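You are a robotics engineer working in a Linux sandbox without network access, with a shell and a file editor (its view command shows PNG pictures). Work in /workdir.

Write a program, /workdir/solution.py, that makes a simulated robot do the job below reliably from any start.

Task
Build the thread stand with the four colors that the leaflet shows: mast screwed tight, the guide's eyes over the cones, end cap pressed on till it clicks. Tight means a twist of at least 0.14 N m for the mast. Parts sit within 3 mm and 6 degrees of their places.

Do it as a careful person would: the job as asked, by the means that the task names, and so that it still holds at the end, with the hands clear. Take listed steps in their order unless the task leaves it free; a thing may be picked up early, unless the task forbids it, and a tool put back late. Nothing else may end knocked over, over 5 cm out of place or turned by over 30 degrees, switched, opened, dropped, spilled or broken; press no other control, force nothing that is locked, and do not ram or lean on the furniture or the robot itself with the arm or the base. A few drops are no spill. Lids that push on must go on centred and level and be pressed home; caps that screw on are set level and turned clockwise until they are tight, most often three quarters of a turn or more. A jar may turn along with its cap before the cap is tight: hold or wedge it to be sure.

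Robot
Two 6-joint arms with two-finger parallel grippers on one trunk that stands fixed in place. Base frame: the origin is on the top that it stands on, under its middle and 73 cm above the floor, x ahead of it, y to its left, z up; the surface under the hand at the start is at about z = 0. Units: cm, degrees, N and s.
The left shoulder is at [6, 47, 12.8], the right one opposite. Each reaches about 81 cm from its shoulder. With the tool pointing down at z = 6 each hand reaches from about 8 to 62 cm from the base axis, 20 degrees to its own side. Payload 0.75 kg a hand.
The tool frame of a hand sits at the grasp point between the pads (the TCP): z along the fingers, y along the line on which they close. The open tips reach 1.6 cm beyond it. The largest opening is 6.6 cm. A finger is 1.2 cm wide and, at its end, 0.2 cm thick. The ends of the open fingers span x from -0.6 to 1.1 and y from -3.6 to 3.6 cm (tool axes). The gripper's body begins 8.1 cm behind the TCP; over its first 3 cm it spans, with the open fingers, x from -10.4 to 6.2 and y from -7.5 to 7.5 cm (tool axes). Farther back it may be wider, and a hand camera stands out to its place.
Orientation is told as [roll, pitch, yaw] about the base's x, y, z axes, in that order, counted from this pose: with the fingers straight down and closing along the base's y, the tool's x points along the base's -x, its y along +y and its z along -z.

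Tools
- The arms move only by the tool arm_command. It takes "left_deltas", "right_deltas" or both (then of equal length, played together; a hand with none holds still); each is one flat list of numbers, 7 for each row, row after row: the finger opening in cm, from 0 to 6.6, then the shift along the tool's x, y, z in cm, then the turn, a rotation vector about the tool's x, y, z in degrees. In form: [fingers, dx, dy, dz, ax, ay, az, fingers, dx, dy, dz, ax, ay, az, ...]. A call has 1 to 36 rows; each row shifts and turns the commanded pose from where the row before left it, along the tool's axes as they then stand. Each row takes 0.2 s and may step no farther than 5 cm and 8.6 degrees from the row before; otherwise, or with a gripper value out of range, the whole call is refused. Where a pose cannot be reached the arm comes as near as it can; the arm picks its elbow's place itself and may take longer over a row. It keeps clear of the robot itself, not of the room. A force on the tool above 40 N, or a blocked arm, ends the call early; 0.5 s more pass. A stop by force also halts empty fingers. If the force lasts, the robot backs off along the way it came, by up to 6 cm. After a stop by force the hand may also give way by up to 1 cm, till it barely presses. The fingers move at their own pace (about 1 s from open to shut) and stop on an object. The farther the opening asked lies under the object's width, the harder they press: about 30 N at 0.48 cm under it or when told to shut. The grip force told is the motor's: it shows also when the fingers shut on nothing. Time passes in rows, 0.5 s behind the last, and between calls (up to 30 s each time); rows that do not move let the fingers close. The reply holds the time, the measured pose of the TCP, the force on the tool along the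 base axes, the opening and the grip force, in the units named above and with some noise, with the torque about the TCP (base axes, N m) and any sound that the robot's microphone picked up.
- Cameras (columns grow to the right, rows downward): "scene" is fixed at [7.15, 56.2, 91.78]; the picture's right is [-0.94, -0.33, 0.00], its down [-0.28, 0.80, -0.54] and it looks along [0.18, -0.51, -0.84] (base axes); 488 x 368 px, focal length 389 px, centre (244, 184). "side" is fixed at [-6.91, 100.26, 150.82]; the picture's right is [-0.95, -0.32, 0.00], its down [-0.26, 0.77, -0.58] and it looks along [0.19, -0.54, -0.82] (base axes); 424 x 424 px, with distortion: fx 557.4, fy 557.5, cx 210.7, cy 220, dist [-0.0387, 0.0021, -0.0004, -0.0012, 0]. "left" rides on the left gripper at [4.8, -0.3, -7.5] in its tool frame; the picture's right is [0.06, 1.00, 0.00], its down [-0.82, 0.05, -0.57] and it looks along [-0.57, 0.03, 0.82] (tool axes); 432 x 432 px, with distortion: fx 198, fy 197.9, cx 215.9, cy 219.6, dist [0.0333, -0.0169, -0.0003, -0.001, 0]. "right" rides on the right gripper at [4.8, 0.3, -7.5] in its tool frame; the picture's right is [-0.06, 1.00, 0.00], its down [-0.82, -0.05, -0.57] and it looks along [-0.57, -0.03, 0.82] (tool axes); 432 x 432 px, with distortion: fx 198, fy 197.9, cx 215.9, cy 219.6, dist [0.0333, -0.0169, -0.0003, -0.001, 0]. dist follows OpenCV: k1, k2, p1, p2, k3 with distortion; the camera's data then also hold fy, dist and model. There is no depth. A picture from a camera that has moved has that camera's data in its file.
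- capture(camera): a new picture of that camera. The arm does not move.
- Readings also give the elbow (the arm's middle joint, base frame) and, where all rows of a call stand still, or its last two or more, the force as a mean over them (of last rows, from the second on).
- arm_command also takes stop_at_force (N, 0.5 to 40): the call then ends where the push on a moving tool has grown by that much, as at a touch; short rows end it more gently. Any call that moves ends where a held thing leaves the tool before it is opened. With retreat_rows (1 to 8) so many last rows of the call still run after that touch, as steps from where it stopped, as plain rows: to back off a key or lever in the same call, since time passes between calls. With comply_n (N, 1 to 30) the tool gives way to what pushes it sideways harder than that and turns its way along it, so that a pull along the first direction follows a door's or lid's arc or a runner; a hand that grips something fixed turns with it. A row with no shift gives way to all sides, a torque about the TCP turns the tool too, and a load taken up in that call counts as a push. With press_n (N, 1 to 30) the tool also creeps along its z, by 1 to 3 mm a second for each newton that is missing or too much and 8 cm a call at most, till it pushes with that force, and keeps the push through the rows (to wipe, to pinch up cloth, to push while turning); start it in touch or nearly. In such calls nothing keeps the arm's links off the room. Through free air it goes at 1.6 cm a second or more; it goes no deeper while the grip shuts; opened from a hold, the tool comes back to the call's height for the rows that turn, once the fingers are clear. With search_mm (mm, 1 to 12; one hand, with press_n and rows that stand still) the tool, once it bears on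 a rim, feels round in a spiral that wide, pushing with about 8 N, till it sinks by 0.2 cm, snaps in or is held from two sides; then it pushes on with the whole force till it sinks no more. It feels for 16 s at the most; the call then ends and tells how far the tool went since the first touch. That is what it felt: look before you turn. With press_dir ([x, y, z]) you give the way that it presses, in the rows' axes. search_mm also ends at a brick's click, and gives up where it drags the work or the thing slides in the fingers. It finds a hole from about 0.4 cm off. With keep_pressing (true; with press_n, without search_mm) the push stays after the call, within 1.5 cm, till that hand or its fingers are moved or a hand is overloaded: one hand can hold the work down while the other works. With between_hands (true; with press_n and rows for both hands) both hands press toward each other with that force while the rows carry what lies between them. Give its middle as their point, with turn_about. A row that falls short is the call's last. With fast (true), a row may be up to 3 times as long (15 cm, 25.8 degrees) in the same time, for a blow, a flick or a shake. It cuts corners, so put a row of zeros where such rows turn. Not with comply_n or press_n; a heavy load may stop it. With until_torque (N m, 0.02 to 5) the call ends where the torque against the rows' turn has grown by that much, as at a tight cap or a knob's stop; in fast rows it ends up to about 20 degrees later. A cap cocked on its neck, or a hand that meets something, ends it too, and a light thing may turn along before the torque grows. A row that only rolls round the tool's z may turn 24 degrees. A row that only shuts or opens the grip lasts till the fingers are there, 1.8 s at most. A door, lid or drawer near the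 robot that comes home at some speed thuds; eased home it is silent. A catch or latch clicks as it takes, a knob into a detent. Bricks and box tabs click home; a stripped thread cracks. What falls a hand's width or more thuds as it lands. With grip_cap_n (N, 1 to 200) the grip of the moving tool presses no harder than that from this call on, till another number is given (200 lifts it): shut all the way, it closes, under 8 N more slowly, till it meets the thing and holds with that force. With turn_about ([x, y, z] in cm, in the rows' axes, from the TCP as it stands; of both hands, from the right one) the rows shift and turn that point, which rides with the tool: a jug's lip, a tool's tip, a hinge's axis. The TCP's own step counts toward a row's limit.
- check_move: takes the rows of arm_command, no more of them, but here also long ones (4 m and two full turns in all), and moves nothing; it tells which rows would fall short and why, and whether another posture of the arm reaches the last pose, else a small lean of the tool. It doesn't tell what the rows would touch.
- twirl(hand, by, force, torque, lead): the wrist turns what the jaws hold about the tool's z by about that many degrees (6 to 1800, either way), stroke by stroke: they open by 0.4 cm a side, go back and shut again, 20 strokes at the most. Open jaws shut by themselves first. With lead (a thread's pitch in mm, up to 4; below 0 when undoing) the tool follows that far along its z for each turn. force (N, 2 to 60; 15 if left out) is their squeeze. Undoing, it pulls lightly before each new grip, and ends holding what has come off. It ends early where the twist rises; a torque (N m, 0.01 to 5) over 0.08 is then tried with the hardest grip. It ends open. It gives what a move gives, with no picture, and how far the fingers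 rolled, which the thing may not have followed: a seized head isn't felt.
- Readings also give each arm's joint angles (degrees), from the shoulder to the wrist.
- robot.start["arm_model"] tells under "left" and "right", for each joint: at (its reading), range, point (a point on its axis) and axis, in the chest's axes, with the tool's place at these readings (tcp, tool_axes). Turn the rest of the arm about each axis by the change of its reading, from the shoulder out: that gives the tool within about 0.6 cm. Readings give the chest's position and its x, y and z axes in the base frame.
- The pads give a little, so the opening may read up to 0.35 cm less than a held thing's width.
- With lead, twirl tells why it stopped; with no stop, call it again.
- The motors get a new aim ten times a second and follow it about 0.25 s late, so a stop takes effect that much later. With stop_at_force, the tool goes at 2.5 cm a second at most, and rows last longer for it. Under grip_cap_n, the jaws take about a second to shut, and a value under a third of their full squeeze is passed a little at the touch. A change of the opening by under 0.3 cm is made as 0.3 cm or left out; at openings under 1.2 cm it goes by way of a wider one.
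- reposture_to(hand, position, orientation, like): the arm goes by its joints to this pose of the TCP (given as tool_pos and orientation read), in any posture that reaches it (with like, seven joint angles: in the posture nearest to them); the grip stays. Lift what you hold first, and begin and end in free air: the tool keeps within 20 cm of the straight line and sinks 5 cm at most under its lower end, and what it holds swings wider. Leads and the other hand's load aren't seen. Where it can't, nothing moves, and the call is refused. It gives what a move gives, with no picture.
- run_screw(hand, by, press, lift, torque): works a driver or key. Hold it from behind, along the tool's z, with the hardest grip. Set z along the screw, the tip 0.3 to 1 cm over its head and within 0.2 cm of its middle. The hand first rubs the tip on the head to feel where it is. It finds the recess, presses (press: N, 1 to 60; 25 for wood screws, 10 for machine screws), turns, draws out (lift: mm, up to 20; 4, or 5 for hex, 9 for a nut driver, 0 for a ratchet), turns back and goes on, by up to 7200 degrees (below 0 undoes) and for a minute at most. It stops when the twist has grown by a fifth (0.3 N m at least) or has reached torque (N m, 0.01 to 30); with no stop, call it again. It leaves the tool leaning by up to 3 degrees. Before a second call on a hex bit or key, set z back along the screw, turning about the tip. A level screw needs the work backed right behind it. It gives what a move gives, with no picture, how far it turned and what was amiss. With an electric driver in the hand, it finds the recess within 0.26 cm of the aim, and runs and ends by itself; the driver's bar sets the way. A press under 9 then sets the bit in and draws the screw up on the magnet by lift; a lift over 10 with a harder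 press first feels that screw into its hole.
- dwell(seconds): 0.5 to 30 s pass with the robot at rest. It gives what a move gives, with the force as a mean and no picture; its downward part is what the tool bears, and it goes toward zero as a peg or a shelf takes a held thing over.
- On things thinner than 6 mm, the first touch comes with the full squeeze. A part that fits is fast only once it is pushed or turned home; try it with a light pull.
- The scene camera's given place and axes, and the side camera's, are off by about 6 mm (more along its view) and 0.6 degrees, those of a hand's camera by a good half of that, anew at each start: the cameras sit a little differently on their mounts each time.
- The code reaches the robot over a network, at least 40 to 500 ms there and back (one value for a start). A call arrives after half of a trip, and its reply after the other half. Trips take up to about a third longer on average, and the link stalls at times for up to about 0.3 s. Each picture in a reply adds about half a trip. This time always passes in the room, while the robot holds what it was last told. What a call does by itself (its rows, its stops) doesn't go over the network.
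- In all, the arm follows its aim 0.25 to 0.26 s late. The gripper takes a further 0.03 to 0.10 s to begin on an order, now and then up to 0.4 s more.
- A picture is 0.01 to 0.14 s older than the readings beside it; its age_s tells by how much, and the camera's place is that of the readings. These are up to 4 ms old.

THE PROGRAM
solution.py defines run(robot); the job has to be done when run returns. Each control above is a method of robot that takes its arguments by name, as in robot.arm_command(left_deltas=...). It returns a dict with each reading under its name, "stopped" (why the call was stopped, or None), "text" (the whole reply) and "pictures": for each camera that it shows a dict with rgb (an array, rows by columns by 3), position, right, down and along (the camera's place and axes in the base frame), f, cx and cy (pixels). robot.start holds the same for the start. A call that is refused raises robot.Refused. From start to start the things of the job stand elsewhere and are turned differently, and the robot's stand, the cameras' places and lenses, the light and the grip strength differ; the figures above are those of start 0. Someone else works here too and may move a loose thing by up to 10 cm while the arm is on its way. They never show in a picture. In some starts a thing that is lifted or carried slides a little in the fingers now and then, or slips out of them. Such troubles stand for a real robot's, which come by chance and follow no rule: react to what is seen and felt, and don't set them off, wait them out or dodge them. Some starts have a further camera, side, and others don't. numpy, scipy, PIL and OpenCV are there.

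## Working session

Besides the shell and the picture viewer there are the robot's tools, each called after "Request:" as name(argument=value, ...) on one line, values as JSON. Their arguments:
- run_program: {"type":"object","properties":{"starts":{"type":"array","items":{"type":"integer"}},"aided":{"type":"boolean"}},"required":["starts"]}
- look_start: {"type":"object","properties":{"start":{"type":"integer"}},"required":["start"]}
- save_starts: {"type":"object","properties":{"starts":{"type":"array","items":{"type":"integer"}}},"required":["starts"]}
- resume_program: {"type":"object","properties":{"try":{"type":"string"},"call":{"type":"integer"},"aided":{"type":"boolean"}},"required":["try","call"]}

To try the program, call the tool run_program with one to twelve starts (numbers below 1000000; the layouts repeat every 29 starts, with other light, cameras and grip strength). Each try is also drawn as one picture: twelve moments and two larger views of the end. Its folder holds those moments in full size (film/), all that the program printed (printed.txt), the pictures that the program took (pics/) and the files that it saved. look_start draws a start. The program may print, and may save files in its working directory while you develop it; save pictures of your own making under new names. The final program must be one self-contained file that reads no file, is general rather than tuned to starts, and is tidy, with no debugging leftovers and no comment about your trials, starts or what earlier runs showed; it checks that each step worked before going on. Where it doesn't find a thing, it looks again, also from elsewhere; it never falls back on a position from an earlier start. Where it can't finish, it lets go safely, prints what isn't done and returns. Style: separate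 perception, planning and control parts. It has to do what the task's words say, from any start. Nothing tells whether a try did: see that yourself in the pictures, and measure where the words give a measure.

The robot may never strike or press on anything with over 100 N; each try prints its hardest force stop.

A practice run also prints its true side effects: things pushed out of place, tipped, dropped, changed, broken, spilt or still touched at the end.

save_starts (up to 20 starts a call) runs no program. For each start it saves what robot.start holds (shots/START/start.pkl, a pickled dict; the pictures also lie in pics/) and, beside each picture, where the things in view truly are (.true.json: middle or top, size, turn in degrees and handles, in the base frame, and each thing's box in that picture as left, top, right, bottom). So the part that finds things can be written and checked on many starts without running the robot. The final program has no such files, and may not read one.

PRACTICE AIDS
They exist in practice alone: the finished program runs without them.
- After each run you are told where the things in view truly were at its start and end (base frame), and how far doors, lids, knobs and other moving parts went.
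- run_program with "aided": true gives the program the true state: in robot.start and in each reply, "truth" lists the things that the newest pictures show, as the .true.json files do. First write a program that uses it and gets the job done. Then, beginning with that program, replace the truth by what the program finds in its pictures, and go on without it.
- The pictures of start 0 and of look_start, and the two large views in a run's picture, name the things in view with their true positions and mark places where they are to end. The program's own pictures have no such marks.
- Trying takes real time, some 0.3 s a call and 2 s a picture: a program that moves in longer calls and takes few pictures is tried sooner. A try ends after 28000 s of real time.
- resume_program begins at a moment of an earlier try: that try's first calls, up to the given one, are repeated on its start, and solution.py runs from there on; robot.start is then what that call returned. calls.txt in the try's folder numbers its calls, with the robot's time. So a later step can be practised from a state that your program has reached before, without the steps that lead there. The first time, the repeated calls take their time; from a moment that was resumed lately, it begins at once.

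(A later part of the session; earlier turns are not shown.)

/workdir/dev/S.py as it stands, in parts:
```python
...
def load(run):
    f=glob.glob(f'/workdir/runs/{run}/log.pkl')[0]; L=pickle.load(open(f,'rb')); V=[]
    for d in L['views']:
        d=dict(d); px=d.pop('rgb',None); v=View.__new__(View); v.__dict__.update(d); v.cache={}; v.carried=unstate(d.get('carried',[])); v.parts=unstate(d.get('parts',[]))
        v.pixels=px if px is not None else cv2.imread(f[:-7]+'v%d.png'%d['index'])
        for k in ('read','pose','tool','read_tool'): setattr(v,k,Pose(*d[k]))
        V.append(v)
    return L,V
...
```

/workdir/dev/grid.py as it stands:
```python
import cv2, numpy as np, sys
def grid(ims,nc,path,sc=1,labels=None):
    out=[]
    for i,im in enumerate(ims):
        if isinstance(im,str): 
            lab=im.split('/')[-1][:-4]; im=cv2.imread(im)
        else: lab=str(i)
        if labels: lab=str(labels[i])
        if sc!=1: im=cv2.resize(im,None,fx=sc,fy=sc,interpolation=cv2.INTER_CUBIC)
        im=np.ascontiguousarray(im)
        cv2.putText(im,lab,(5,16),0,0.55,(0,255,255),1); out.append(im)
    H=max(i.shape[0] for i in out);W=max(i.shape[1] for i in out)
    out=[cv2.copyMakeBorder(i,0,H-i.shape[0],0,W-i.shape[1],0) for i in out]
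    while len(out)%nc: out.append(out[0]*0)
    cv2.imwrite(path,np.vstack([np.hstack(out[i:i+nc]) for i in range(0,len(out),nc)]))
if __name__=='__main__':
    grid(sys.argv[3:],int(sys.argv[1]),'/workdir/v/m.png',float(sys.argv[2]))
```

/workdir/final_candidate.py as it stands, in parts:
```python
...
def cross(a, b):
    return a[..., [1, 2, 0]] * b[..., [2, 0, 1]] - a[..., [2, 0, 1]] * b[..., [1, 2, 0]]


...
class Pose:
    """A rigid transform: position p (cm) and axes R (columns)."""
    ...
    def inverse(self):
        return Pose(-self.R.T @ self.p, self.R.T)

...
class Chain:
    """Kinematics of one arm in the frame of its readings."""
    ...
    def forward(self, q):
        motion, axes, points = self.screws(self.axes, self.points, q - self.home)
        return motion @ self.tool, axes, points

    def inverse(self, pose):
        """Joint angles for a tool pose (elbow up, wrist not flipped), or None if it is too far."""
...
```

```bash
cd /workdir && cat dev/rec.py | head -120; grep -n "LOWER\|THREAD\|start_thread" runs/059_start170/note.txt | head
```

```text
import resource, pickle, time, traceback, json
np.set_printoptions(suppress=True, linewidth=200)
REC = {'views': [], 'calls': [], 'marks': {}, 'fits': []}
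RESUME = None
NOTE = open('note.txt', 'a')
def note(*a): print(*[np.round(x, 2) if isinstance(x, (np.ndarray, float, np.floating)) else x for x in a], file=NOTE, flush=True)
def pp(p): return 'p%s t%.1f/%.0f y%.1f' % (np.round(p.p, 2), p.tilt, heading(p.axis), p.yaw)
def pr(p): return None if p is None else (p.p, p.R)
SHAPES = {s.name: s for s in INVENTORY}
def pstate(parts): return [(p.shape.name, pr(p.pose), pr(p.seat)) for p in parts]
def unstate(l):
    out = []
    for n, p, s in l: out.append(Part(SHAPES[n], Pose(*p))); out[-1].seat = s and Pose(*s)
    return out
def _slim(v):
    d = dict(v.__dict__); d.pop('cache'); d.pop('pixels')
    for k in ('read', 'pose', 'tool', 'read_tool'): d[k] = pr(d[k])
    d['carried'] = pstate(v.carried); return d
def wrap_method(owner, name, before=None, after=None):
    inner = getattr(owner, name)
    def outer(*a, **k):
        state = before(*a, **k) if before else None
        r = inner(*a, **k)
        if after: after(state, r, *a, **k)
        return r
    setattr(owner, name, outer)
def _pic(_, v, self, arm):
    v.index = len(REC['views']); v.call = self.robot.n; REC['views'].append(v); cv2.imwrite('v%d.png' % v.index, v.pixels)
    if v.index > 70 or v.index > 18 and REC.get('step') is not None:
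        for i, old in enumerate(REC['views'][:-20] if REC.get('step') is None else REC['views'][:-2]):
            if not isinstance(old, dict): REC['views'][i] = _slim(old)
wrap_method(Hands, 'picture', after=_pic)
def _look(_, v, self, arm): v.parts = pstate(self.room.parts); v.board = pr(self.room.board)
wrap_method(Worker, 'look', after=_look)
LAST = []
_fit_pose = fit_pose
def fit_pose(*a, **k):
    f = _fit_pose(*a, **k); LAST.append(f); return f
def _refit0(self, part, views): LAST.clear(); return part.pose
def _refit1(old, r, self, part, views):
    note(' refit', part.shape.name, 'v%d' % views[0].index, len(views), pp(part.pose), 'moved', part.pose.p - old.p, ' '.join('%.2f/%d' % (f.share, f.count) for f in LAST[:1] + ([best_fit(LAST[1:])] if LAST[1:] else [])), '' if r else 'FAILED')
    REC['fits'].append((part.shape.name, [v.index for v in views], pr(old), pr(part.pose)))
wrap_method(Room, 'refit', _refit0, _refit1)
_fit_load = fit_load
def fit_load(view, load, others):
    old = load.pose; LAST.clear(); ok = _fit_load(view, load, others)
    if not LAST: note(' blind', 'v%d' % view.index, 'g%.2f' % view.opening); return ok
    f = best_fit(LAST); turn = rotvec(load.pose.R @ old.R.T); g = old.local([0, 0, 0])
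    note(' load', 'v%d' % view.index, 'slid', load.pose(g), 'turned', turn, '%.2f/%d' % (f.share, f.count), 'WIDE' if len(LAST) > 5 else '', '' if ok else 'LOST', 'g%.2f' % view.opening); return ok
wrap_method(Worker, 'pick', lambda self, part, arm, hold, tool, lift: note('PICK', part.shape.name, arm.hand, 'lean %.0f' % hold.lean, pp(part.pose), 'q', arm.solve(tool).round(0)))
wrap_method(Worker, 'put_down', lambda self, arm, tool: note('PUTDOWN', arm.hand, pp(tool)))
wrap_method(Worker, 'inspect', after=lambda _, r, self, part: note('INSPECTED', pp(part.pose)))
wrap_method(Worker, 'survey', lambda self, turn, step=None: note('SURVEY', turn))
wrap_method(Worker, 'settle', lambda self, *a: self.hands.robot.n, lambda n, r, self, arm, pose, tol: note(' settled', self.hands.robot.n - n, arm.pose.p - pose.p))
wrap_method(Worker, 'travel', after=lambda _, r, self, arm, pose: note(' travelled', arm.hand, arm.pose.p - pose.p))
wrap_method(Room, 'take_stock', after=lambda _, r, self, *a: note('STOCK', len(self.parts), 'board', self.calibration.x[-3:], *['\n   %s %s' % (p.shape.name, pp(p.pose)) for p in self.parts]))
wrap_method(Calibration, 'solve', after=lambda _, r, *a: note('CALIB', r))
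wrap_method(Assembler, 'insert', lambda self, arm, step, tool: (mark(self, 'insert%d' % REC['step']), note('INSERT', arm.hand, 'q', arm.solve(tool).round(0))))
TRACE = []
def _nudge(*a): TRACE.append(a[-3].pose(a[-1]))
wrap_method(Hands, 'nudge', _nudge)
def _feel(_, r, self, arm, foot, top, up, play):
    T = np.array(TRACE + [arm.pose(foot)]) - top(foot); h = T @ up
    note('FEEL', r[0], 'off', r[1][:2], 'h', h, 'side', np.linalg.norm(T - h[:, None] * up, axis=1), 'Fz', arm.force[2])
wrap_method(Assembler, 'feel', lambda *a: TRACE.clear(), _feel)
wrap_method(Search, 'likeliest', after=lambda _, r, self: r.any() and note('AIMED', r))
wrap_method(Assembler, 'lower', after=lambda _, r, self, arm, seat: note('LOWER', r, seat.local(arm.pose(arm.load.pose.p)), 'F', arm.force))
wrap_method(Assembler, 'press_cap', lambda self: (mark(self, 'press'), note('DOME')), lambda _, r, self: note('PRESS True'))
wrap_method(Assembler, 'start_thread', lambda self, arm: arm.pose, lambda q, r, self, arm: note('THREAD', rotvec(arm.pose.R @ q.R.T), arm.pose.p - q.p, arm.torque))
wrap_method(Assembler, 'screw', lambda self: (mark(self, 'screw'), note('SCREW')))
wrap_method(Assembler, 'straddle', lambda self, mast: note('STRADDLE'))
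wrap_method(Assembler, 'turn_mast', after=lambda _, r, *a, **k: note('STROKE', k, r[0], r[1]))
wrap_method(Assembler, 'tighten', after=lambda _, r, self, arm, path: note('TIGHTEN', r, arm.hand, arm.torque, 'lean', angle_between(arm.pose.axis, -UP)))
wrap_method(Assembler, 'align_guide', lambda self: (mark(self, 'align'), note('ALIGN')), lambda _, r, self: note('ALIGNED', pp(self.room.one(GUIDE).seat)))
def _seated(_, r, self, step):
    if r: note('SEATED', step.shape.name, *[pp(step.seat.inverse() @ p.seat) for p in self.room.all(step.shape) if p.seat and step.accepts(self.room.one(BASE).pose, p.pose)])
wrap_method(Assembler, 'seated', after=_seated)
def _trouble(self, text): Exception.__init__(self, text); note('TROUBLE', text, [f.name for f in traceback.extract_stack()[-6:-1]])
Trouble.__init__ = _trouble
def _persist(self, step, troubles): REC['step'] = step.index; mark(self, 'step%d' % step.index); note('STEP', step.index, step.shape.name, 'MB', resource.getrusage(resource.RUSAGE_SELF).ru_maxrss // 1024)
wrap_method(Assembler, 'persist', _persist)
_steps = assembly_steps
def assembly_steps(colours):
    steps = _steps(colours)
    for i, s in enumerate(steps): s.index = i
    return steps[RESUME[2]['step'] if RESUME else 0:]
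def mark(c, name):
    cal = c.hands.calibration
    REC['marks'].setdefault(name, pickle.loads(pickle.dumps((c.hands.robot.n, dict(step=REC['step'], cal=(cal.x, cal.mean, cal.info), parts=pstate(c.room.parts), gains=c.hands.gains,
        arms=[(a.way, a.aim, None, a.grip, a.width, a.load and pstate([a.load])) for a in c.arms])))))
_read = Assembler.read_leaflet
def read_leaflet(c):
    if not RESUME: return _read(c)
    s = RESUME[2]; cal = c.hands.calibration; cal.x, cal.mean, cal.info = s['cal']; c.hands.gains = s['gains']; c.room.parts = unstate(s['parts']); c.hands.robot.n = RESUME[0]
    c.hands.note(c.hands.robot.dwell(seconds=.5))
    for a, (a.way, a.aim, a.play, a.grip, a.width, l) in zip(c.arms, s['arms']): a.load = l and unstate(l)[0]
    if s.get('recover'):
        for a in c.arms:
            a.way = np.zeros(6); a.resume()
            if a.load: a.aim = a.read_q.copy()
        REC['step'] = s['step']; c.recover(); c.survey(0, assembly_steps(['blue', 'white', 'black', 'beige'])[0])
    for m in c.room.all(MAST): m.screwed = s['step'] >= 9
    return ['blue', 'white', 'black', 'beige']
Assembler.read_leaflet = read_leaflet
class Logged:
    def __init__(s, robot): s.r = robot; s.start = robot.start; s.Refused = robot.Refused; s.n = 0
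    def __getattr__(s, name):
        def call(**k):
            try: r = getattr(s.r, name)(**k)
            except s.Refused as e: note('REFUSED', e); raise
            s.n += 1
            if name != 'capture':
                hs = [h for h in ('left', 'right') if h + '_deltas' in k]
                note('  #%d %.1fs' % (s.n, r['clock']), {a: b for a, b in k.items() if not a.endswith('_deltas')} or '', *[
                    '%s n%d %s %s F%s T%s g%.2f/%.0f' % (h[0], len(k.get(h + '_deltas', ())) // 7, r[h + '_tool_pos'], r[h + '_orientation'], r[h + '_contact_force'], r[h + '_torque'], r[h + '_opening'], r[h + '_gripper_force']) for h in hs], r['stopped'] or '')
                extra = [l for l in r['text'].split('\n') if 'out of reach' in l or not l.startswith(('left', 'right', 'clock', 'chest', 'stops so far'))]
                if extra: note('TEXT', ' | '.join(extra)[:300])
                REC['calls'].append((s.n, k, {a: b for a, b in r.items() if a != 'pictures'}))
            elif r.get('truth'):
                REC['calls'].append((s.n, k, {'truth': r['truth']}))
58:LOWER True [0.1  0.   0.12] F [-0.7  1.  13.9]
92:LOWER True [-0.04  0.01  0.07] F [ 1.6 -1.7  5.1]
129:LOWER True [ 0.1  -0.05  0.01] F [ 1.2 -2.3 12.3]
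188:LOWER True [0.02 0.03 0.12] F [-0.8  0.5  6.8]
223:LOWER True [0.06 0.04 0.07] F [-0.1  2.1  2.3]
258:LOWER True [0.09 0.02 0.12] F [ 4.6 12.1  3.5]
292:LOWER True [-0.02  0.12  0.07] F [ 2.1  2.9 11.7]
327:LOWER True [ 0.07  0.16 -0.01] F [-0.5  1.4 12. ]
382:LOWER True [ 0.03  0.04 -0.01] F [  5.6 -10.3   5.4]
384:THREAD [  0.3    0.17 -49.93] [ 0.15 -0.02 -0.04] [0.32 0.03 0.02]
```

```bash
cd /workdir && sed -n 366,400p runs/059_start170/note.txt | cut -c1-220; echo; grep -h -B1 -A4 "^THREAD" runs/0{43,48,50}_*/note.txt | cut -c1-170 | head -150
```

```text
AIMED [0.   0.04 0.  ]
  #262 371.8s  l n7 [33.3, -2.59, 25.88] [-4.8, -22.2, -50.6] F[-2.4, 2.4, -1.1] T[-0.06, 0.07, -0.01] g2.48/29 
  #263 372.7s  l n1 [33.28, -2.69, 25.81] [-4.9, -22.3, -50.6] F[0.2, -1.1, 2.9] T[0.22, 0.09, -0.01] g2.48/29 
  #264 373.6s  l n1 [33.33, -2.76, 25.19] [-4.8, -21.5, -50.6] F[-6.3, 10.9, -6.6] T[-0.19, -0.03, -0.01] g2.48/30 
  #265 374.5s  l n1 [33.35, -2.81, 25.23] [-4.8, -21.7, -50.6] F[2.8, -3.8, 3.3] T[0.22, 0.03, 0.01] g2.48/29 
  #266 375.5s  l n1 [33.38, -2.86, 25.24] [-4.8, -21.8, -50.6] F[-0.7, 0.6, 0.6] T[0.24, 0.14, 0.0] g2.48/29 
  #267 376.5s  l n1 [33.25, -2.77, 25.13] [-5.0, -21.3, -50.6] F[-3.5, 4.9, -3.4] T[-0.19, -0.12, 0.01] g2.48/29 
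  #268 377.4s  l n1 [33.33, -2.83, 24.98] [-4.7, -21.4, -50.7] F[-2.5, 3.2, -1.1] T[0.14, 0.26, -0.04] g2.48/29 
  #269 378.4s  l n1 [33.44, -2.96, 25.01] [-4.7, -21.8, -50.7] F[0.4, -1.1, 3.0] T[0.23, 0.24, -0.02] g2.48/29 
  #270 379.3s  l n1 [33.39, -2.97, 24.58] [-4.6, -21.5, -50.7] F[-0.7, 3.4, -0.6] T[-0.31, -0.1, -0.01] g2.48/28 
FEEL True off [-0.06  0.1 ] h [ 0.71  0.64  0.02  0.06  0.07 -0.04 -0.19 -0.16 -0.59] side [0.12 0.06 0.13 0.02 0.08 0.26 0.11 0.2  0.07] Fz -0.6
 blind v76 g2.48
  #272 381.0s  l n3 [33.25, -2.9, 24.29] [-4.5, -21.4, -50.7] F[4.8, -9.0, 5.7] T[0.21, 0.25, -0.09] g2.48/29 
  #273 382.1s  l n2 [33.25, -2.88, 24.29] [-4.5, -21.7, -50.6] F[6.6, -10.6, 5.8] T[0.36, 0.13, 0.02] g2.48/29 
  #274 383.2s  l n2 [33.25, -2.88, 24.29] [-4.5, -21.7, -50.6] F[5.6, -10.3, 5.4] T[0.28, 0.14, 0.01] g2.48/29 
 blind v77 g2.48
LOWER True [ 0.03  0.04 -0.01] F [  5.6 -10.3   5.4]
  #276 389.6s {'until_torque': 0.1} l n12 [33.45, -2.88, 24.52] [-2.7, -23.5, -101.3] F[1.9, -0.5, 9.4] T[0.32, 0.03, 0.02] g2.48/30 
THREAD [  0.3    0.17 -49.93] [ 0.15 -0.02 -0.04] [0.32 0.03 0.02]
  #277 390.8s  l n2 [33.43, -2.86, 24.52] [-2.6, -23.3, -101.5] F[-9.1, 11.9, -14.0] T[-0.36, -0.02, -0.01] g2.48/29 
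  #278 392.3s  l n2 [33.43, -2.83, 25.44] [-1.8, -24.0, -102.0] F[-8.2, 9.5, -5.8] T[-0.13, -0.16, 0.13] g3.98/0 
  #279 394.2s  l n6 [34.17, -0.92, 30.3] [3.3, -29.6, -103.6] F[5.4, -6.6, 2.6] T[0.0, -0.07, 0.03] g3.98/0 
 refit mast v78 1 p[33.26 -2.62  4.24] t0.2/4 y55.4 moved [-0.06  0.17 -0.01] 0.93/165 
 refit base v78 1 p[29.58 -2.71  0.91] t0.0/33 y-89.7 moved [0.01 0.09 0.  ] 0.97/38 
SEATED mast p[-0.07 -0.07 -0.01] t0.2/94 y145.1
SCREW
STRADDLE
  #281 398.8s  l n16 [24.67, 35.67, 33.6] [-3.2, -2.1, -18.3] F[3.8, -2.9, 3.2] T[-0.21, -0.18, -0.02] g3.98/0 
 travelled left [-0.27  0.34  0.45]
  #282 402.2s  r n13 [33.35, -3.66, 28.55] [-1.7, -11.0, 55.7] F[0.8, 1.0, 3.2] T[-0.11, 0.1, -0.01] g4.59/0 
 travelled right [ 0.2   0.01 -0.73]
 refit base v79 1 p[29.52 -2.77  0.92] t0.0/-77 y-89.7 moved [-0.06 -0.06  0.  ] 0.99/104 
 refit mast v79 1 p[33.13 -2.81  4.19] t0.1/93 y55.5 moved [-0.07 -0.13 -0.06] 0.84/163 
  #284 404.4s  r n5 [33.57, -2.8, 23.08] [-2.0, -12.1, 61.2] F[4.5, 8.5, 3.2] T[-0.03, 0.07, -0.02] g4.59/0 
  #285 407.7s  r n13 [33.63, -2.78, 22.83] [-0.2, -10.1, 140.5] F[-8.0, -11.7, -5.7] T[0.12, -0.11, -0.05] g4.59/0 

  #313 451.9s {'until_torque': 0.1} l n28 [22.86, 3.1, 23.77] [-0.8, 3.3, 135.3] F[2.1, -6.3, -9.4] T[-0.24, -0.09, 0.02] g2.48/33 
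THREAD [   2.91   -4.6  -139.61] [-0.02  0.16 -0.  ] [-0.24 -0.09  0.02]
  #314 452.9s  l n2 [22.86, 3.1, 23.77] [-0.8, 3.3, 135.3] F[-0.6, 0.9, -6.8] T[0.1, 0.14, 0.09] g2.48/34 
  #315 454.6s  l n2 [22.86, 3.11, 23.78] [-0.8, 3.3, 135.3] F[-1.6, 3.8, -3.0] T[-0.13, -0.12, 0.0] g3.98/0 
  #316 456.5s  l n6 [22.66, 3.5, 30.08] [-0.5, 3.8, 135.5] F[-4.2, 10.9, -7.6] T[-0.19, -0.02, -0.03] g3.98/0 
 refit mast v95 1 p[22.72  2.52  4.22] t0.1/25 y19.8 moved [ 0.1  -0.06  0.03] 0.80/129 
--
  #288 401.2s {'until_torque': 0.1} l n32 [24.33, 8.17, 24.04] [-0.1, 7.2, 144.2] F[-1.9, 1.6, -2.8] T[0.13, -0.07, 0.07] g2.48/33 
THREAD [  13.54   -2.16 -159.44] [-0.05  0.13 -0.04] [ 0.13 -0.07  0.07]
  #289 402.2s  l n2 [24.28, 8.17, 24.05] [-0.2, 7.1, 144.1] F[-0.6, 0.7, -10.7] T[-0.3, -0.2, -0.07] g2.48/33 
  #290 403.5s  l n2 [24.25, 8.23, 24.08] [-0.3, 7.0, 144.3] F[-1.1, -0.1, -3.0] T[-0.15, -0.15, -0.03] g3.99/0 
  #291 405.4s  l n6 [23.94, 8.2, 30.24] [-0.2, 7.2, 144.3] F[-3.4, 8.2, -5.7] T[-0.24, -0.03, -0.05] g3.99/0 
 refit mast v78 1 p[26.16  9.25  4.15] t4.9/-179 y-72.4 moved [-0.02  0.01 -0.11] 0.83/128 
--
  #252 326.2s {'until_torque': 0.1} l n30 [16.7, 3.66, 23.26] [-3.1, 1.0, 130.3] F[-1.3, 6.2, -5.2] T[-0.42, 0.03, -0.01] g2.49/33 
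THREAD [  11.22   -1.15 -148.81] [ 0.2  -0.28 -0.03] [-0.42  0.03 -0.01]
  #253 327.1s  l n2 [16.7, 3.66, 23.26] [-3.1, 0.9, 130.3] F[0.8, 0.6, -4.6] T[0.01, 0.04, 0.0] g2.49/33 
  #254 328.3s  l n2 [16.7, 3.65, 23.27] [-3.1, 0.9, 130.3] F[0.1, 2.2, -2.8] T[-0.18, 0.03, -0.04] g3.98/0 
  #255 330.1s  l n6 [16.3, 3.64, 29.43] [-3.0, 1.1, 130.6] F[-1.8, 10.8, -6.9] T[-0.23, 0.02, -0.05] g3.98/0 
 refit mast v72 1 p[18.28  2.88  3.56] t3.8/178 y-149.5 moved [ 0.05 -0.1  -0.01] 0.78/133 0.78/132 
--
  #259 436.8s {'until_torque': 0.1} l n15 [33.52, 1.4, 23.36] [2.2, -12.1, -125.7] F[-11.3, 15.5, -6.8] T[-0.25, -0.25, 0.07] g2.48/26 
THREAD [  0.9   -0.93 -69.88] [ 0.09  0.02 -0.02] [-0.25 -0.25  0.07]
  #260 438.1s  l n2 [33.52, 1.39, 23.36] [2.0, -12.0, -125.8] F[-3.8, 5.1, -3.7] T[-0.07, -0.08, -0.02] g2.48/27 
  #261 439.6s  l n2 [33.68, 1.19, 23.2] [2.6, -12.1, -125.7] F[7.5, -10.9, 4.5] T[0.09, 0.13, -0.08] g3.99/0 
  #262 441.8s  l n6 [34.4, 2.6, 29.27] [9.9, -14.8, -127.4] F[1.1, -2.4, -1.2] T[0.16, 0.04, -0.01] g3.99/0 
 refit mast v73 1 p[33.24  1.95  4.26] t0.4/-143 y-133.4 moved [-0.05  0.09 -0.03] 0.86/135 
--
  #311 402.9s {'until_torque': 0.1} l n32 [19.3, 3.0, 23.7] [0.0, 1.7, 127.7] F[1.5, -2.6, -3.0] T[-0.14, 0.12, 0.04] g2.48/30 
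THREAD [   1.86   -2.65 -159.97] [ 0.13 -0.29  0.01] [-0.14  0.12  0.04]
  #312 403.9s  l n2 [19.3, 3.0, 23.7] [0.0, 1.7, 127.6] F[1.7, -4.9, 1.1] T[0.18, 0.13, 0.06] g2.48/30 
  #313 405.9s  l n2 [19.27, 3.0, 23.7] [0.2, 1.6, 127.6] F[-0.4, 1.7, -0.9] T[-0.04, -0.11, 0.0] g4.00/0 
  #314 407.7s  l n6 [19.22, 3.11, 29.9] [0.1, 1.9, 127.4] F[-3.2, 11.8, -7.0] T[-0.16, -0.04, -0.03] g4.00/0 
 refit mast v82 1 p[19.13  2.68  4.15] t0.3/-157 y31.6 moved [ 0.1  -0.07 -0.05] 0.79/122 0.79/122 
--
  #305 376.7s {'until_torque': 0.1} l n10 [34.11, -2.46, 23.23] [2.5, -18.8, -109.6] F[-9.0, 13.2, -6.4] T[0.0, 0.08, 0.1] g2.50/22 
THREAD [  0.02  -1.3  -39.61] [ 0.09 -0.04  0.06] [0.   0.08 0.1 ]
  #306 377.7s  l n2 [34.12, -2.47, 23.24] [2.4, -18.7, -109.9] F[-6.0, 8.1, -8.0] T[-0.09, 0.07, 0.01] g2.50/22 
  #307 378.9s  l n2 [34.27, -2.61, 23.29] [3.0, -19.2, -110.1] F[5.9, -8.6, 4.1] T[0.16, 0.03, 0.0] g3.98/0 
  #308 380.6s  l n6 [34.77, -0.17, 29.19] [6.1, -22.1, -110.9] F[1.0, -0.8, -3.3] T[-0.1, -0.08, 0.06] g3.98/0 
 refit mast v82 1 p[34.02 -3.14  4.21] t0.2/-133 y131.6 moved [-0.07  0.03 -0.07] 0.94/161 
--
  #279 374.1s {'until_torque': 0.1} l n30 [19.36, 12.65, 24.26] [0.4, 4.6, 137.6] F[-1.3, 4.1, -4.2] T[0.06, 0.07, 0.05] g2.47/33 
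THREAD [   2.6    -4.62 -150.  ] [ 0.14 -0.22 -0.01] [0.06 0.07 0.05]
  #280 375.1s  l n2 [19.37, 12.65, 24.26] [0.4, 4.6, 137.6] F[1.8, -2.3, -2.1] T[0.18, -0.12, 0.02] g2.47/33 
  #281 376.2s  l n2 [19.32, 12.63, 24.28] [0.5, 4.6, 137.6] F[-0.2, -0.5, -2.6] T[-0.1, -0.1, -0.02] g3.98/0 
  #282 378.0s  l n6 [19.17, 12.75, 30.37] [0.6, 4.7, 137.7] F[-1.6, 5.3, -4.8] T[-0.2, 0.03, -0.03] g3.98/0 
 refit mast v78 1 p[19.   13.57  4.25] t0.1/126 y-86.6 moved [0.18 0.02 0.11] 0.79/123 0.80/126 
--
  #323 421.5s {'until_torque': 0.1} l n19 [33.21, 1.36, 24.09] [1.6, -14.8, -135.5] F[-12.1, 16.4, -8.9] T[-0.2, -0.16, 0.14] g2.48/33 
THREAD [  1.76  -1.85 -89.69] [-0.24 -0.05  0.01] [-0.2  -0.16  0.14]
  #324 422.5s  l n2 [33.2, 1.35, 24.11] [1.1, -14.6, -135.5] F[-11.0, 14.6, -13.0] T[-0.19, -0.18, 0.08] g2.48/33 
  #325 423.7s  l n2 [33.38, 1.0, 23.73] [1.7, -14.9, -135.2] F[10.2, -13.4, 5.2] T[0.17, 0.07, -0.03] g3.98/0 
  #326 425.7s  l n7 [34.25, 2.32, 30.37] [14.5, -17.3, -138.7] F[2.8, -5.3, 0.9] T[0.05, -0.09, 0.05] g3.98/0 
 refit mast v96 1 p[33.48  2.27  4.23] t0.1/-92 y141.9 moved [ 0.01  0.07 -0.07] 0.93/152 
--
  #266 405.7s {'until_torque': 0.1} l n13 [33.44, -2.79, 24.4] [1.9, -25.8, -115.3] F[-9.0, 10.4, -7.2] T[-0.05, 0.04, 0.17] g2.50/32 
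THREAD [  1.18  -1.91 -59.17] [ 0.13  0.04 -0.03] [-0.05  0.04  0.17]
  #267 406.9s  l n2 [33.44, -2.78, 24.4] [1.9, -25.7, -115.3] F[-7.4, 9.2, -11.1] T[-0.2, 0.21, 0.03] g2.50/33 
  #268 408.6s  l n2 [33.56, -2.72, 24.42] [2.0, -25.7, -115.3] F[0.2, 1.0, -1.9] T[0.2, 0.04, -0.01] g3.98/0 
  #269 410.6s  l n6 [34.35, -0.31, 30.56] [6.8, -28.3, -117.4] F[6.7, -7.8, 2.8] T[0.08, -0.06, 0.02] g3.98/0 
 refit mast v76 1 p[33.33 -2.54  4.2 ] t0.2/-26 y-126.2 moved [ 0.03  0.03 -0.06] 0.93/162 
--
  #344 464.7s {'until_torque': 0.1} l n32 [19.19, 5.82, 23.77] [-2.8, 5.9, 129.4] F[2.3, -7.7, -0.2] T[0.3, 0.1, 0.03] g2.49/33 
THREAD [   9.11   -0.55 -159.62] [ 0.12 -0.11 -0.01] [0.3  0.1  0.03]
  #345 465.7s  l n2 [19.21, 5.8, 23.77] [-2.8, 6.0, 129.3] F[-0.3, -0.7, -2.2] T[-0.05, -0.2, 0.0] g2.49/33 
  #346 466.9s  l n2 [19.18, 5.8, 23.78] [-2.7, 6.0, 129.3] F[1.0, -4.2, 0.5] T[0.08, -0.03, 0.0] g3.97/0 
  #347 468.8s  l n6 [18.72, 6.01, 29.91] [-2.5, 6.1, 129.5] F[-3.0, 9.4, -6.5] T[-0.19, 0.03, -0.02] g3.97/0 
 refit mast v102 1 p[19.66  7.09  4.03] t3.1/-163 y115.6 moved [0.13 0.01 0.06] 0.87/135 
--
  #387 500.8s {'until_torque': 0.1} l n15 [33.78, 1.58, 23.43] [1.9, -9.4, -125.8] F[-8.2, 12.3, -8.7] T[-0.27, -0.31, 0.06] g2.51/21 
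THREAD [  0.68  -0.7  -69.75] [ 0.07 -0.01 -0.08] [-0.27 -0.31  0.06]
  #388 501.9s  l n2 [33.76, 1.6, 23.42] [2.0, -9.3, -125.8] F[9.4, -12.8, 9.0] T[0.27, 0.35, -0.08] g2.51/21 
  #389 503.3s  l n2 [33.73, 1.64, 23.83] [2.1, -9.4, -125.9] F[-5.6, 9.2, -6.2] T[-0.12, -0.14, 0.01] g4.00/0 
  #390 505.2s  l n6 [34.44, 2.59, 29.37] [9.4, -12.5, -127.3] F[0.1, -1.6, -4.4] T[-0.12, -0.14, 0.07] g4.00/0 
 refit mast v105 1 p[33.15  1.83  4.27] t0.0/-21 y134.6 moved [-0.01  0.12 -0.01] 0.82/127 
--
  #284 357.0s {'until_torque': 0.1} l n17 [33.33, 1.76, 23.96] [2.3, -14.3, -136.1] F[-8.3, 10.8, -6.8] T[-0.23, -0.13, 0.09] g2.48/33 
THREAD [ -0.28  -0.24 -80.2 ] [ 0.1   0.04 -0.03] [-0.23 -0.13  0.09]
  #285 358.0s  l n2 [33.33, 1.77, 23.97] [2.2, -14.3, -136.3] F[-7.8, 8.9, -12.7] T[-0.32, -0.23, 0.09] g2.48/33 
  #286 359.1s  l n2 [33.36, 1.82, 23.95] [2.2, -14.1, -136.2] F[-5.4, 6.8, -6.2] T[-0.13, -0.12, 0.07] g3.98/0 
  #287 361.2s  l n6 [34.11, 2.91, 30.5] [11.4, -15.9, -138.7] F[7.5, -10.6, 5.8] T[0.06, 0.06, -0.05] g3.98/0 
 refit mast v77 1 p[33.    2.34  4.31] t0.2/-51 y-136.1 moved [0.   0.11 0.03] 0.85/137 
--
  #352 480.1s {'until_torque': 0.1} l n30 [14.62, 2.22, 23.17] [-1.6, 1.9, 132.3] F[-1.8, 11.0, -5.0] T[-0.36, 0.13, 0.01] g2.50/21 
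THREAD [  16.02    0.64 -148.68] [-0.04  0.11 -0.06] [-0.36  0.13  0.01]
  #353 481.1s  l n2 [14.62, 2.23, 23.18] [-1.6, 1.8, 132.2] F[-0.3, -0.4, -3.7] T[-0.1, 0.08, 0.02] g2.50/21 
  #354 482.4s  l n2 [14.62, 2.28, 23.23] [-1.7, 1.8, 132.2] F[-0.5, 3.3, -3.5] T[-0.2, 0.02, -0.02] g4.00/0 
  #355 484.3s  l n6 [14.21, 2.01, 29.31] [-2.0, 2.2, 131.8] F[-1.0, 9.2, -6.1] T[-0.18, 0.02, 0.0] g4.00/0 
 refit mast v102 1 p[16.61  2.54  3.49] t5.8/-173 y-158.5 moved [ 0.1  -0.06 -0.01] 0.82/126 
--
  #307 417.0s {'until_torque': 0.1} l n32 [20.97, 4.28, 24.13] [1.6, 5.4, 134.2] F[4.2, -13.1, 4.6] T[0.18, 0.12, 0.06] g2.48/32 
THREAD [   0.46   -4.05 -159.4 ] [ 0.04 -0.11 -0.06] [0.18 0.12 0.06]
  #308 417.9s  l n2 [20.98, 4.29, 24.13] [1.6, 5.4, 134.1] F[0.9, -5.2, 1.0] T[0.22, -0.01, 0.01] g2.48/32 
  #309 419.1s  l n2 [21.0, 4.3, 24.13] [1.7, 5.4, 134.2] F[1.7, -6.1, 1.9] T[0.21, -0.05, 0.02] g3.97/0 
  #310 420.9s  l n6 [20.89, 4.67, 30.26] [1.8, 5.6, 134.4] F[-3.5, 9.7, -5.9] T[-0.25, -0.05, -0.01] g3.97/0 
 refit mast v95 1 p[20.7   5.13  4.26] t0.1/34 y-142.8 moved [ 0.17 -0.02  0.06] 0.82/135 
--
TEXT stopped in row 10 (left hand): the torque grew by the amount asked; the commanded pose is now the measured one
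THREAD [  1.93  -1.01 -37.24] [-0.23 -0.02  0.02] [ 0.08  0.2  -0.05]
  #286 483.2s  l n2 [24.93, 14.87, 23.39] [3.7, -1.1, -99.6] F[-0.3, -1.0, -11.9] T[-0.17, -0.38, 0.0] g2.48/33 
  #287 484.7s  l n2 [24.94, 14.93, 23.64] [3.9, -1.4, -99.5] F[2.4, -2.3, -1.3] T[0.1, 0.01, 0.01] g3.98/0 
  #288 486.8s  l n6 [24.6, 15.03, 30.02] [4.3, -1.9, -99.7] F[-3.1, 5.2, -4.3] T[-0.19, -0.04, -0.02] g3.98/0 
 refit mast v78 1 p[26.52 15.34  4.22] t3.5/-177 y-158.6 moved [-0.13  0.05  0.01] 0.79/104 0.73/93 
--
  #465 547.5s {'until_torque': 0.1} l n12 [30.13, -3.6, 24.0] [-4.4, -23.9, -107.5] F[-8.4, 11.2, -9.2] T[-0.05, 0.07, 0.17] g2.47/30 
THREAD [  0.48  -1.56 -49.13] [ 0.05 -0.05 -0.01] [-0.05  0.07  0.17]
  #466 548.5s  l n2 [30.15, -3.61, 23.98] [-4.5, -24.0, -107.5] F[7.4, -11.0, 5.0] T[0.32, 0.23, -0.1] g2.47/30 
  #467 549.9s  l n2 [30.26, -3.6, 24.03] [-4.4, -24.1, -107.5] F[4.9, -6.7, 1.9] T[0.18, 0.05, -0.09] g3.98/0 
  #468 551.7s  l n6 [30.98, -1.1, 30.12] [-0.1, -27.5, -109.6] F[5.4, -7.7, 2.6] T[0.09, 0.04, -0.04] g3.98/0 
 refit mast v106 1 p[29.86 -5.05  4.21] t0.1/46 y56.5 moved [-0.02  0.1  -0.03] 0.90/155 
--
  #317 392.9s {'until_torque': 0.1} l n19 [30.11, 2.66, 23.48] [-2.3, -3.1, -152.7] F[-1.8, 2.9, 0.5] T[0.12, -0.05, 0.03] g2.50/21 
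THREAD [  0.5   -1.27 -89.58] [-0.03 -0.06 -0.01] [ 0.12 -0.05  0.03]
  #318 393.8s  l n2 [30.12, 2.64, 23.49] [-2.4, -3.2, -152.8] F[-2.5, 5.6, -7.6] T[-0.09, -0.18, 0.0] g2.50/21 
  #319 394.9s  l n2 [30.12, 2.67, 23.61] [-2.4, -3.2, -152.8] F[-3.2, 6.9, -5.0] T[-0.2, -0.09, -0.01] g4.00/0 
  #320 396.9s  l n7 [30.78, 3.04, 28.97] [8.7, -3.1, -153.8] F[-0.1, -1.3, -3.3] T[-0.01, -0.06, 0.04] g4.00/0 
 refit mast v93 1 p[29.99  2.08  4.2 ] t0.2/-117 y-141.2 moved [ 0.05 -0.13 -0.01] 0.77/123 0.77/123 
--
TEXT stopped in row 28 (left hand): the torque grew by the amount asked; the commanded pose is now the measured one
THREAD [  -0.33   -2.47 -134.19] [ 0.15 -0.05 -0.07] [-0.43 -0.13 -0.04]
  #279 374.7s  l n2 [23.5, 2.33, 23.62] [-0.6, 0.0, -150.9] F[-3.5, 9.4, -19.1] T[-0.3, -0.12, 0.01] g2.48/30 
  #280 376.7s  l n2 [23.46, 2.37, 23.62] [-0.7, 0.1, -150.9] F[-1.2, 3.7, -2.4] T[-0.08, -0.01, 0.03] g3.99/0 
  #281 378.7s  l n6 [23.3, 2.36, 30.37] [4.4, -0.3, -151.2] F[-1.2, 4.6, -2.3] T[0.04, 0.01, -0.03] g3.99/0 
 refit mast v78 1 p[23.87  2.22  4.12] t0.4/-146 y175.3 moved [ 0.05  0.06 -0.11] 0.82/133 
--
  #338 462.3s {'until_torque': 0.1} l n21 [24.9, 1.27, 24.46] [-0.8, -9.8, -172.7] F[-8.0, 15.1, -6.1] T[-0.22, -0.24, 0.09] g2.47/32 
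THREAD [  6.97  -0.24 -99.82] [ 0.15 -0.08 -0.04] [-0.22 -0.24  0.09]
  #339 463.4s  l n2 [24.9, 1.27, 24.47] [-1.1, -9.8, -173.1] F[-7.6, 14.8, -13.2] T[-0.45, 0.02, -0.03] g2.47/33 
  #340 464.6s  l n2 [24.97, 1.12, 24.37] [-0.7, -9.7, -173.0] F[5.0, -11.6, 6.0] T[0.2, 0.08, -0.03] g3.98/0 
  #341 466.7s  l n7 [25.44, 1.56, 29.93] [9.9, -6.6, -174.0] F[1.5, -4.3, -0.2] T[0.18, 0.07, -0.07] g3.98/0 
 refit mast v98 1 p[25.89 -0.34  4.16] t3.8/-178 y-56.4 moved [-0.02  0.03 -0.05] 0.91/139 
--
  #259 361.0s {'until_torque': 0.1} l n21 [20.66, -2.18, 23.36] [-0.7, -3.2, -170.7] F[-7.1, 19.3, -10.0] T[-0.25, -0.17, 0.05] g2.48/27 
THREAD [   4.35   -2.66 -100.03] [ 0.01 -0.04  0.02] [-0.25 -0.17  0.05]
  #260 362.0s  l n2 [20.66, -2.17, 23.36] [-1.2, -3.2, -170.8] F[3.3, -8.6, 5.6] T[0.57, 0.04, 0.02] g2.48/27 
  #261 363.2s  l n2 [20.72, -2.41, 23.38] [-0.5, -3.2, -170.8] F[1.2, -5.2, 0.7] T[0.14, -0.01, 0.03] g4.00/0 
  #262 365.3s  l n7 [21.23, -1.96, 29.74] [11.6, -1.6, -171.6] F[4.2, -13.9, 8.0] T[0.15, 0.01, 0.06] g4.00/0 
 refit mast v75 1 p[21.   -2.98  3.87] t1.7/180 y-66.0 moved [0.16 0.03 0.01] 0.90/147 
--
  #275 407.4s {'until_torque': 0.1} l n32 [33.69, 7.09, 23.92] [1.2, -4.4, 148.4] F[-8.0, 10.6, -9.4] T[-0.35, 0.0, 0.05] g2.49/33 
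THREAD [   2.3    -4.55 -159.72] [ 0.19 -0.17 -0.  ] [-0.35  0.    0.05]
  #276 408.5s  l n2 [33.71, 7.08, 23.92] [1.2, -4.3, 148.4] F[6.4, -8.4, 3.9] T[0.28, 0.06, -0.02] g2.49/33 
  #277 410.6s  l n2 [33.66, 7.07, 23.92] [1.3, -4.4, 148.4] F[-2.3, 2.5, -1.7] T[-0.09, -0.18, 0.05] g3.99/0 
  #278 412.7s  l n6 [34.12, 6.98, 30.24] [4.6, 3.6, 148.3] F[-4.7, 7.3, -4.9] T[-0.03, -0.04, -0.01] g3.99/0 
 refit mast v78 1 p[33.51  6.99  4.28] t0.2/31 y-57.1 moved [ 0.03 -0.05  0.  ] 0.74/100 0.73/100 
--
  #264 375.4s {'until_torque': 0.1} l n30 [33.83, 7.57, 23.82] [-0.4, -9.4, 147.9] F[-10.9, 15.4, -5.3] T[-0.18, -0.03, 0.04] g2.48/33 
THREAD [   1.13   -0.49 -149.59] [-0.   -0.06 -0.04] [-0.18 -0.03  0.04]
  #265 376.4s  l n2 [33.83, 7.56, 23.83] [-0.5, -9.6, 147.7] F[-9.5, 12.7, -12.7] T[-0.29, -0.06, 0.01] g2.48/33 
```

```bash
cd /workdir && sed -n 120,200p dev/rec.py; ls runs/059_start170 | grep -v "^v[0-9]" ; cat dev/t111.py | head -40
```

```text
                REC['calls'].append((s.n, k, {'truth': r['truth']}))
            return r
        return call
_run = run
def run(robot):
    robot = Logged(robot)
    try: _run(robot)
    except Exception: print(traceback.format_exc()[-600:]); note('CRASH', traceback.format_exc())
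    note('CALLS', robot.n, 'MB', resource.getrusage(resource.RUSAGE_SELF).ru_maxrss // 1024, 'cpu', time.process_time())
    pickle.dump(dict(REC, start={k: v for k, v in robot.start.items() if k != 'pictures'}, views=[v if isinstance(v, dict) else _slim(v) for v in REC['views']]), open('log.pkl', 'wb'))
calls.txt
film
film.png
log.pkl
note.txt
pics
printed.txt
solution.py
from S import *
class R: pass
def setup(run,mark):
    L=pickle.load(open(f'/workdir/runs/{run}/log.pkl','rb')); r=R(); r.start=L['start']; A=Assembler(r); s=L['marks'][mark][1]
    cal=A.hands.calibration; cal.x,cal.mean,cal.info=s['cal']; A.room.parts=[]
    for n,p,se in s['parts']: A.room.parts.append(Part(SHAPES[n],Pose(*p))); A.room.parts[-1].seat=se and Pose(*se)
    return A,assembly_steps(['blue','white','black','beige'])[s['step']]
def lying(p,tilt,az): return Pose(p,rot(UP*az)@rot([0,tilt,0]))
if __name__=='__main__':
  for run,pose in (('050_start162',lying((25.33,-52.73,2.9),96,-16)),('050_start159',lying((11.98,-9.25,2.83),96,166))):
    A,step=setup(run,'step6'); part=A.room.one(step.shape); part.pose=pose; P=Planner(A.room,A.arms,step)
    for arm in A.arms:
        for hold in step.handling.holds[4:]+round_holds(6,4.5,(-110,-96,-80,-65,65,80,96,110)):
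            tools=[a@hold.pose for a in look_alikes(step.shape,pose)]
            tools=[t for t in tools if abs(t.R[2,1])<.1 and t.axis[2]<-.6]
            sp=P.space(arm,hold.wide,part)
            for t in tools:
                q=arm.solve(t)
                if q is not None: print(run,arm.hand,'%.0f'%(hold.lean*np.sign(hold.pose.axis[0])),q.round(0),sp.posture(t) is not None,'gap %.1f'%sp.gap(q,True),'cost %.1f'%P.taking(arm,hold,pose,part)[0], 'fit %.1f'%P.fitting(arm,hold)[0])
  print(A.arms[0].chain.limits)
```

```bash
cd /workdir/dev && cat > t120.py <<'EOF'
from S import *
import sys
np.set_printoptions(suppress=True, linewidth=200, precision=2)
run=sys.argv[1]; a,b=int(sys.argv[2]),int(sys.argv[3]); hand=sys.argv[4]
L=pickle.load(open(f'/workdir/runs/{run}/log.pkl','rb'))
ch=Chain(L['start'],hand)
def rd(r): return Pose(r[hand+'_tool_pos'],Rotation.from_euler('xyz',r[hand+'_orientation'],degrees=True).as_matrix()@TOOL_DOWN)
cmd=rd(L['start'])
for n,k,r in L['calls']:
    if hand+'_deltas' not in k: continue
    rows=np.array(k[hand+'_deltas']).reshape(-1,7)
    for row in rows: cmd=cmd@Pose(row[1:4],rot(row[4:7]))
    if r['stopped']: cmd=rd(r)
    if a<=n<=b:
        read=rd(r); qc=ch.inverse(cmd); qr=ch.inverse(read)
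        tool,axes,joints=ch.forward(qr)
        tau=cross(axes,tool.p-joints)@np.array(r[hand+'_contact_force'])/100+axes@np.array(r[hand+'_torque'])
        print(n,len(rows),'cmd-read',cmd.p-read.p,'q',qr,'dq',None if qc is None else qc-qr,'tau',tau, r['stopped'] or '')
EOF
OMP_NUM_THREADS=1 python3 t120.py 059_start170 255 282 left
```

```text
255 1 cmd-read [ 0.21 -0.05 -0.1 ] q [61.06 30.71 43.6   0.7  83.6   9.58] dq [-0.11  0.46 -0.59 -0.15  0.17 -0.36] tau [ 0.07  2.13  3.41  0.06  2.44 -0.01] 
256 1 cmd-read [ 0.21 -0.04 -0.28] q [61.08 30.73 43.66  0.67 83.41  9.59] dq [-0.12  0.61 -0.56 -0.13  0.29 -0.37] tau [0.6  0.27 1.28 0.31 1.24 0.03] 
257 1 cmd-read [ 0.14  0.07 -0.57] q [61.07 30.73 43.63  0.66 83.35  9.58] dq [-0.12  0.76 -0.43 -0.12  0.72 -0.36] tau [ 0.19 -1.16 -0.26  0.12  0.28  0.04] 
258 4 cmd-read [ 0.21 -0.1  -0.09] q [61.02 32.79 36.81  0.76 88.4   9.52] dq [-0.07  0.63 -0.92 -0.21  0.27 -0.62] tau [ 0.62  2.31  3.53  0.26  2.74 -0.01] 
260 4 cmd-read [ 0.06 -0.07 -0.1 ] q [64.64 41.35 21.14 -0.72 95.79 12.28] dq [-0.05 -0.23  0.7   0.06 -0.64 -0.15] tau [-0.19  1.79  2.07  0.01  1.81 -0.01] 
262 7 cmd-read [ 0.14 -0.12 -0.21] q [60.86 29.92 43.71  0.89 83.75  9.34] dq [-0.08  0.61 -0.68  0.07  0.26 -0.25] tau [0.54 0.18 0.71 0.27 0.67 0.03] 
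263 1 cmd-read [ 0.02 -0.19 -0.36] q [60.9  29.97 43.79  0.96 83.5   9.36] dq [ 0.03  0.74 -0.66  0.13  0.33 -0.11] tau [ 0.21 -1.27 -0.93  0.06 -0.18 -0.02] 
264 1 cmd-read [-0.02 -0.15  0.04] q [60.88 30.63 43.69  1.   83.75  9.39] dq [ 0.06  0.25 -0.46  0.1   0.05 -0.14] tau [0.17 2.01 3.53 0.1  2.64 0.01] 
265 1 cmd-read [-0.02 -0.15  0.  ] q [60.9  30.61 43.69  0.96 83.57  9.4 ] dq [ 0.03  0.29 -0.46  0.15  0.07 -0.15] tau [-0.37 -1.09 -1.48 -0.19 -0.91 -0.02] 
266 1 cmd-read [-0.02 -0.15 -0.23] q [60.9  30.7  43.55  0.94 83.53  9.4 ] dq [ 0.03  0.38 -0.23  0.18 -0.01 -0.15] tau [ 0.18 -0.17  0.15  0.07  0.39  0.01] 
267 1 cmd-read [ 0.03 -0.12 -0.16] q [60.87 30.67 43.7   1.23 83.86  9.38] dq [ 0.06  0.39 -0.38 -0.1   0.1  -0.13] tau [ 0.4   0.97  1.64  0.11  1.14 -0.  ] 
268 1 cmd-read [ 0.24 -0.2  -0.19] q [60.93 30.78 43.82  0.93 83.59  9.36] dq [-0.    0.5  -0.41 -0.31 -0.34 -0.12] tau [0.41 0.39 1.07 0.29 1.07 0.03] 
269 1 cmd-read [ 0.18 -0.16 -0.44] q [60.92 30.89 43.66  0.87 83.23  9.33] dq [ 0.01  0.58 -0.17 -0.25 -0.23 -0.08] tau [ 0.12 -1.25 -0.9   0.14 -0.12  0.02] 
270 1 cmd-read [ 0.04 -0.1  -0.27] q [61.   30.83 44.54  0.79 82.73  9.42] dq [-0.07  0.79 -0.96  0.23  0.74 -0.17] tau [-0.57 -0.37  0.26 -0.14  0.34  0.01] 
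272 3 cmd-read [ 0.01 -0.01  0.97] q [61.13 30.3  45.98  0.66 81.93  9.56] dq [ 0.06 -0.8  -0.18 -0.17 -0.46  0.12] tau [ 0.15 -1.76 -2.94  0.17 -2.01 -0.04] 
273 2 cmd-read [-0.09  0.03  0.86] q [61.16 29.92 46.71  0.56 81.29  9.66] dq [ 0.06 -0.65 -0.34 -0.01  0.01 -0.08] tau [-0.42 -1.49 -3.19 -0.19 -2.37 -0.  ] 
274 2 cmd-read [-0.09  0.05  0.86] q [61.16 29.92 46.71  0.56 81.29  9.66] dq [ 0.09 -1.03  0.39 -0.1  -0.62  0.02] tau [ 0.   -1.41 -3.02  0.   -2.26  0.01] 
276 12 cmd-read [ 0.17 -0.16  0.08] q [ 54.69  39.8   29.18  18.85  96.08 -42.73] dq [-0.1   0.45 -0.87  0.15 -0.05 -0.31] tau [-0.83 -4.86 -2.92  0.13 -0.5   0.07] 
277 2 cmd-read [ 0.07 -0.05  0.7 ] q [ 54.76  39.94  28.87  18.68  96.36 -42.81] dq [-0.08  0.4  -2.03  0.17  0.77  0.28] tau [ 1.28  5.86  5.39 -0.2   3.3  -0.06] 
278 2 cmd-read [ 0.07 -0.08 -0.22] q [ 54.72  40.    27.04  18.78  97.14 -42.75] dq [-0.04  0.34 -0.2   0.07 -0.01  0.23] tau [1.35 1.5  2.51 0.09 2.49 0.04] 
279 6 cmd-read [-0.19  0.34  1.1 ] q [ 52.36  31.45  34.27  20.38  92.02 -45.65] dq [-0.06 -1.37  0.4  -0.01 -0.21 -0.35] tau [-0.76  0.01 -1.36 -0.19 -1.81 -0.01] 
281 16 cmd-read [-0.11  0.    0.08] q [ 28.71 -24.52  93.12   2.93 108.78  11.3 ] dq [ 0.83  0.33 -0.45 -0.8   0.79  0.7 ] tau [ 0.13  0.03 -1.61  0.25 -1.23 -0.03] 
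```

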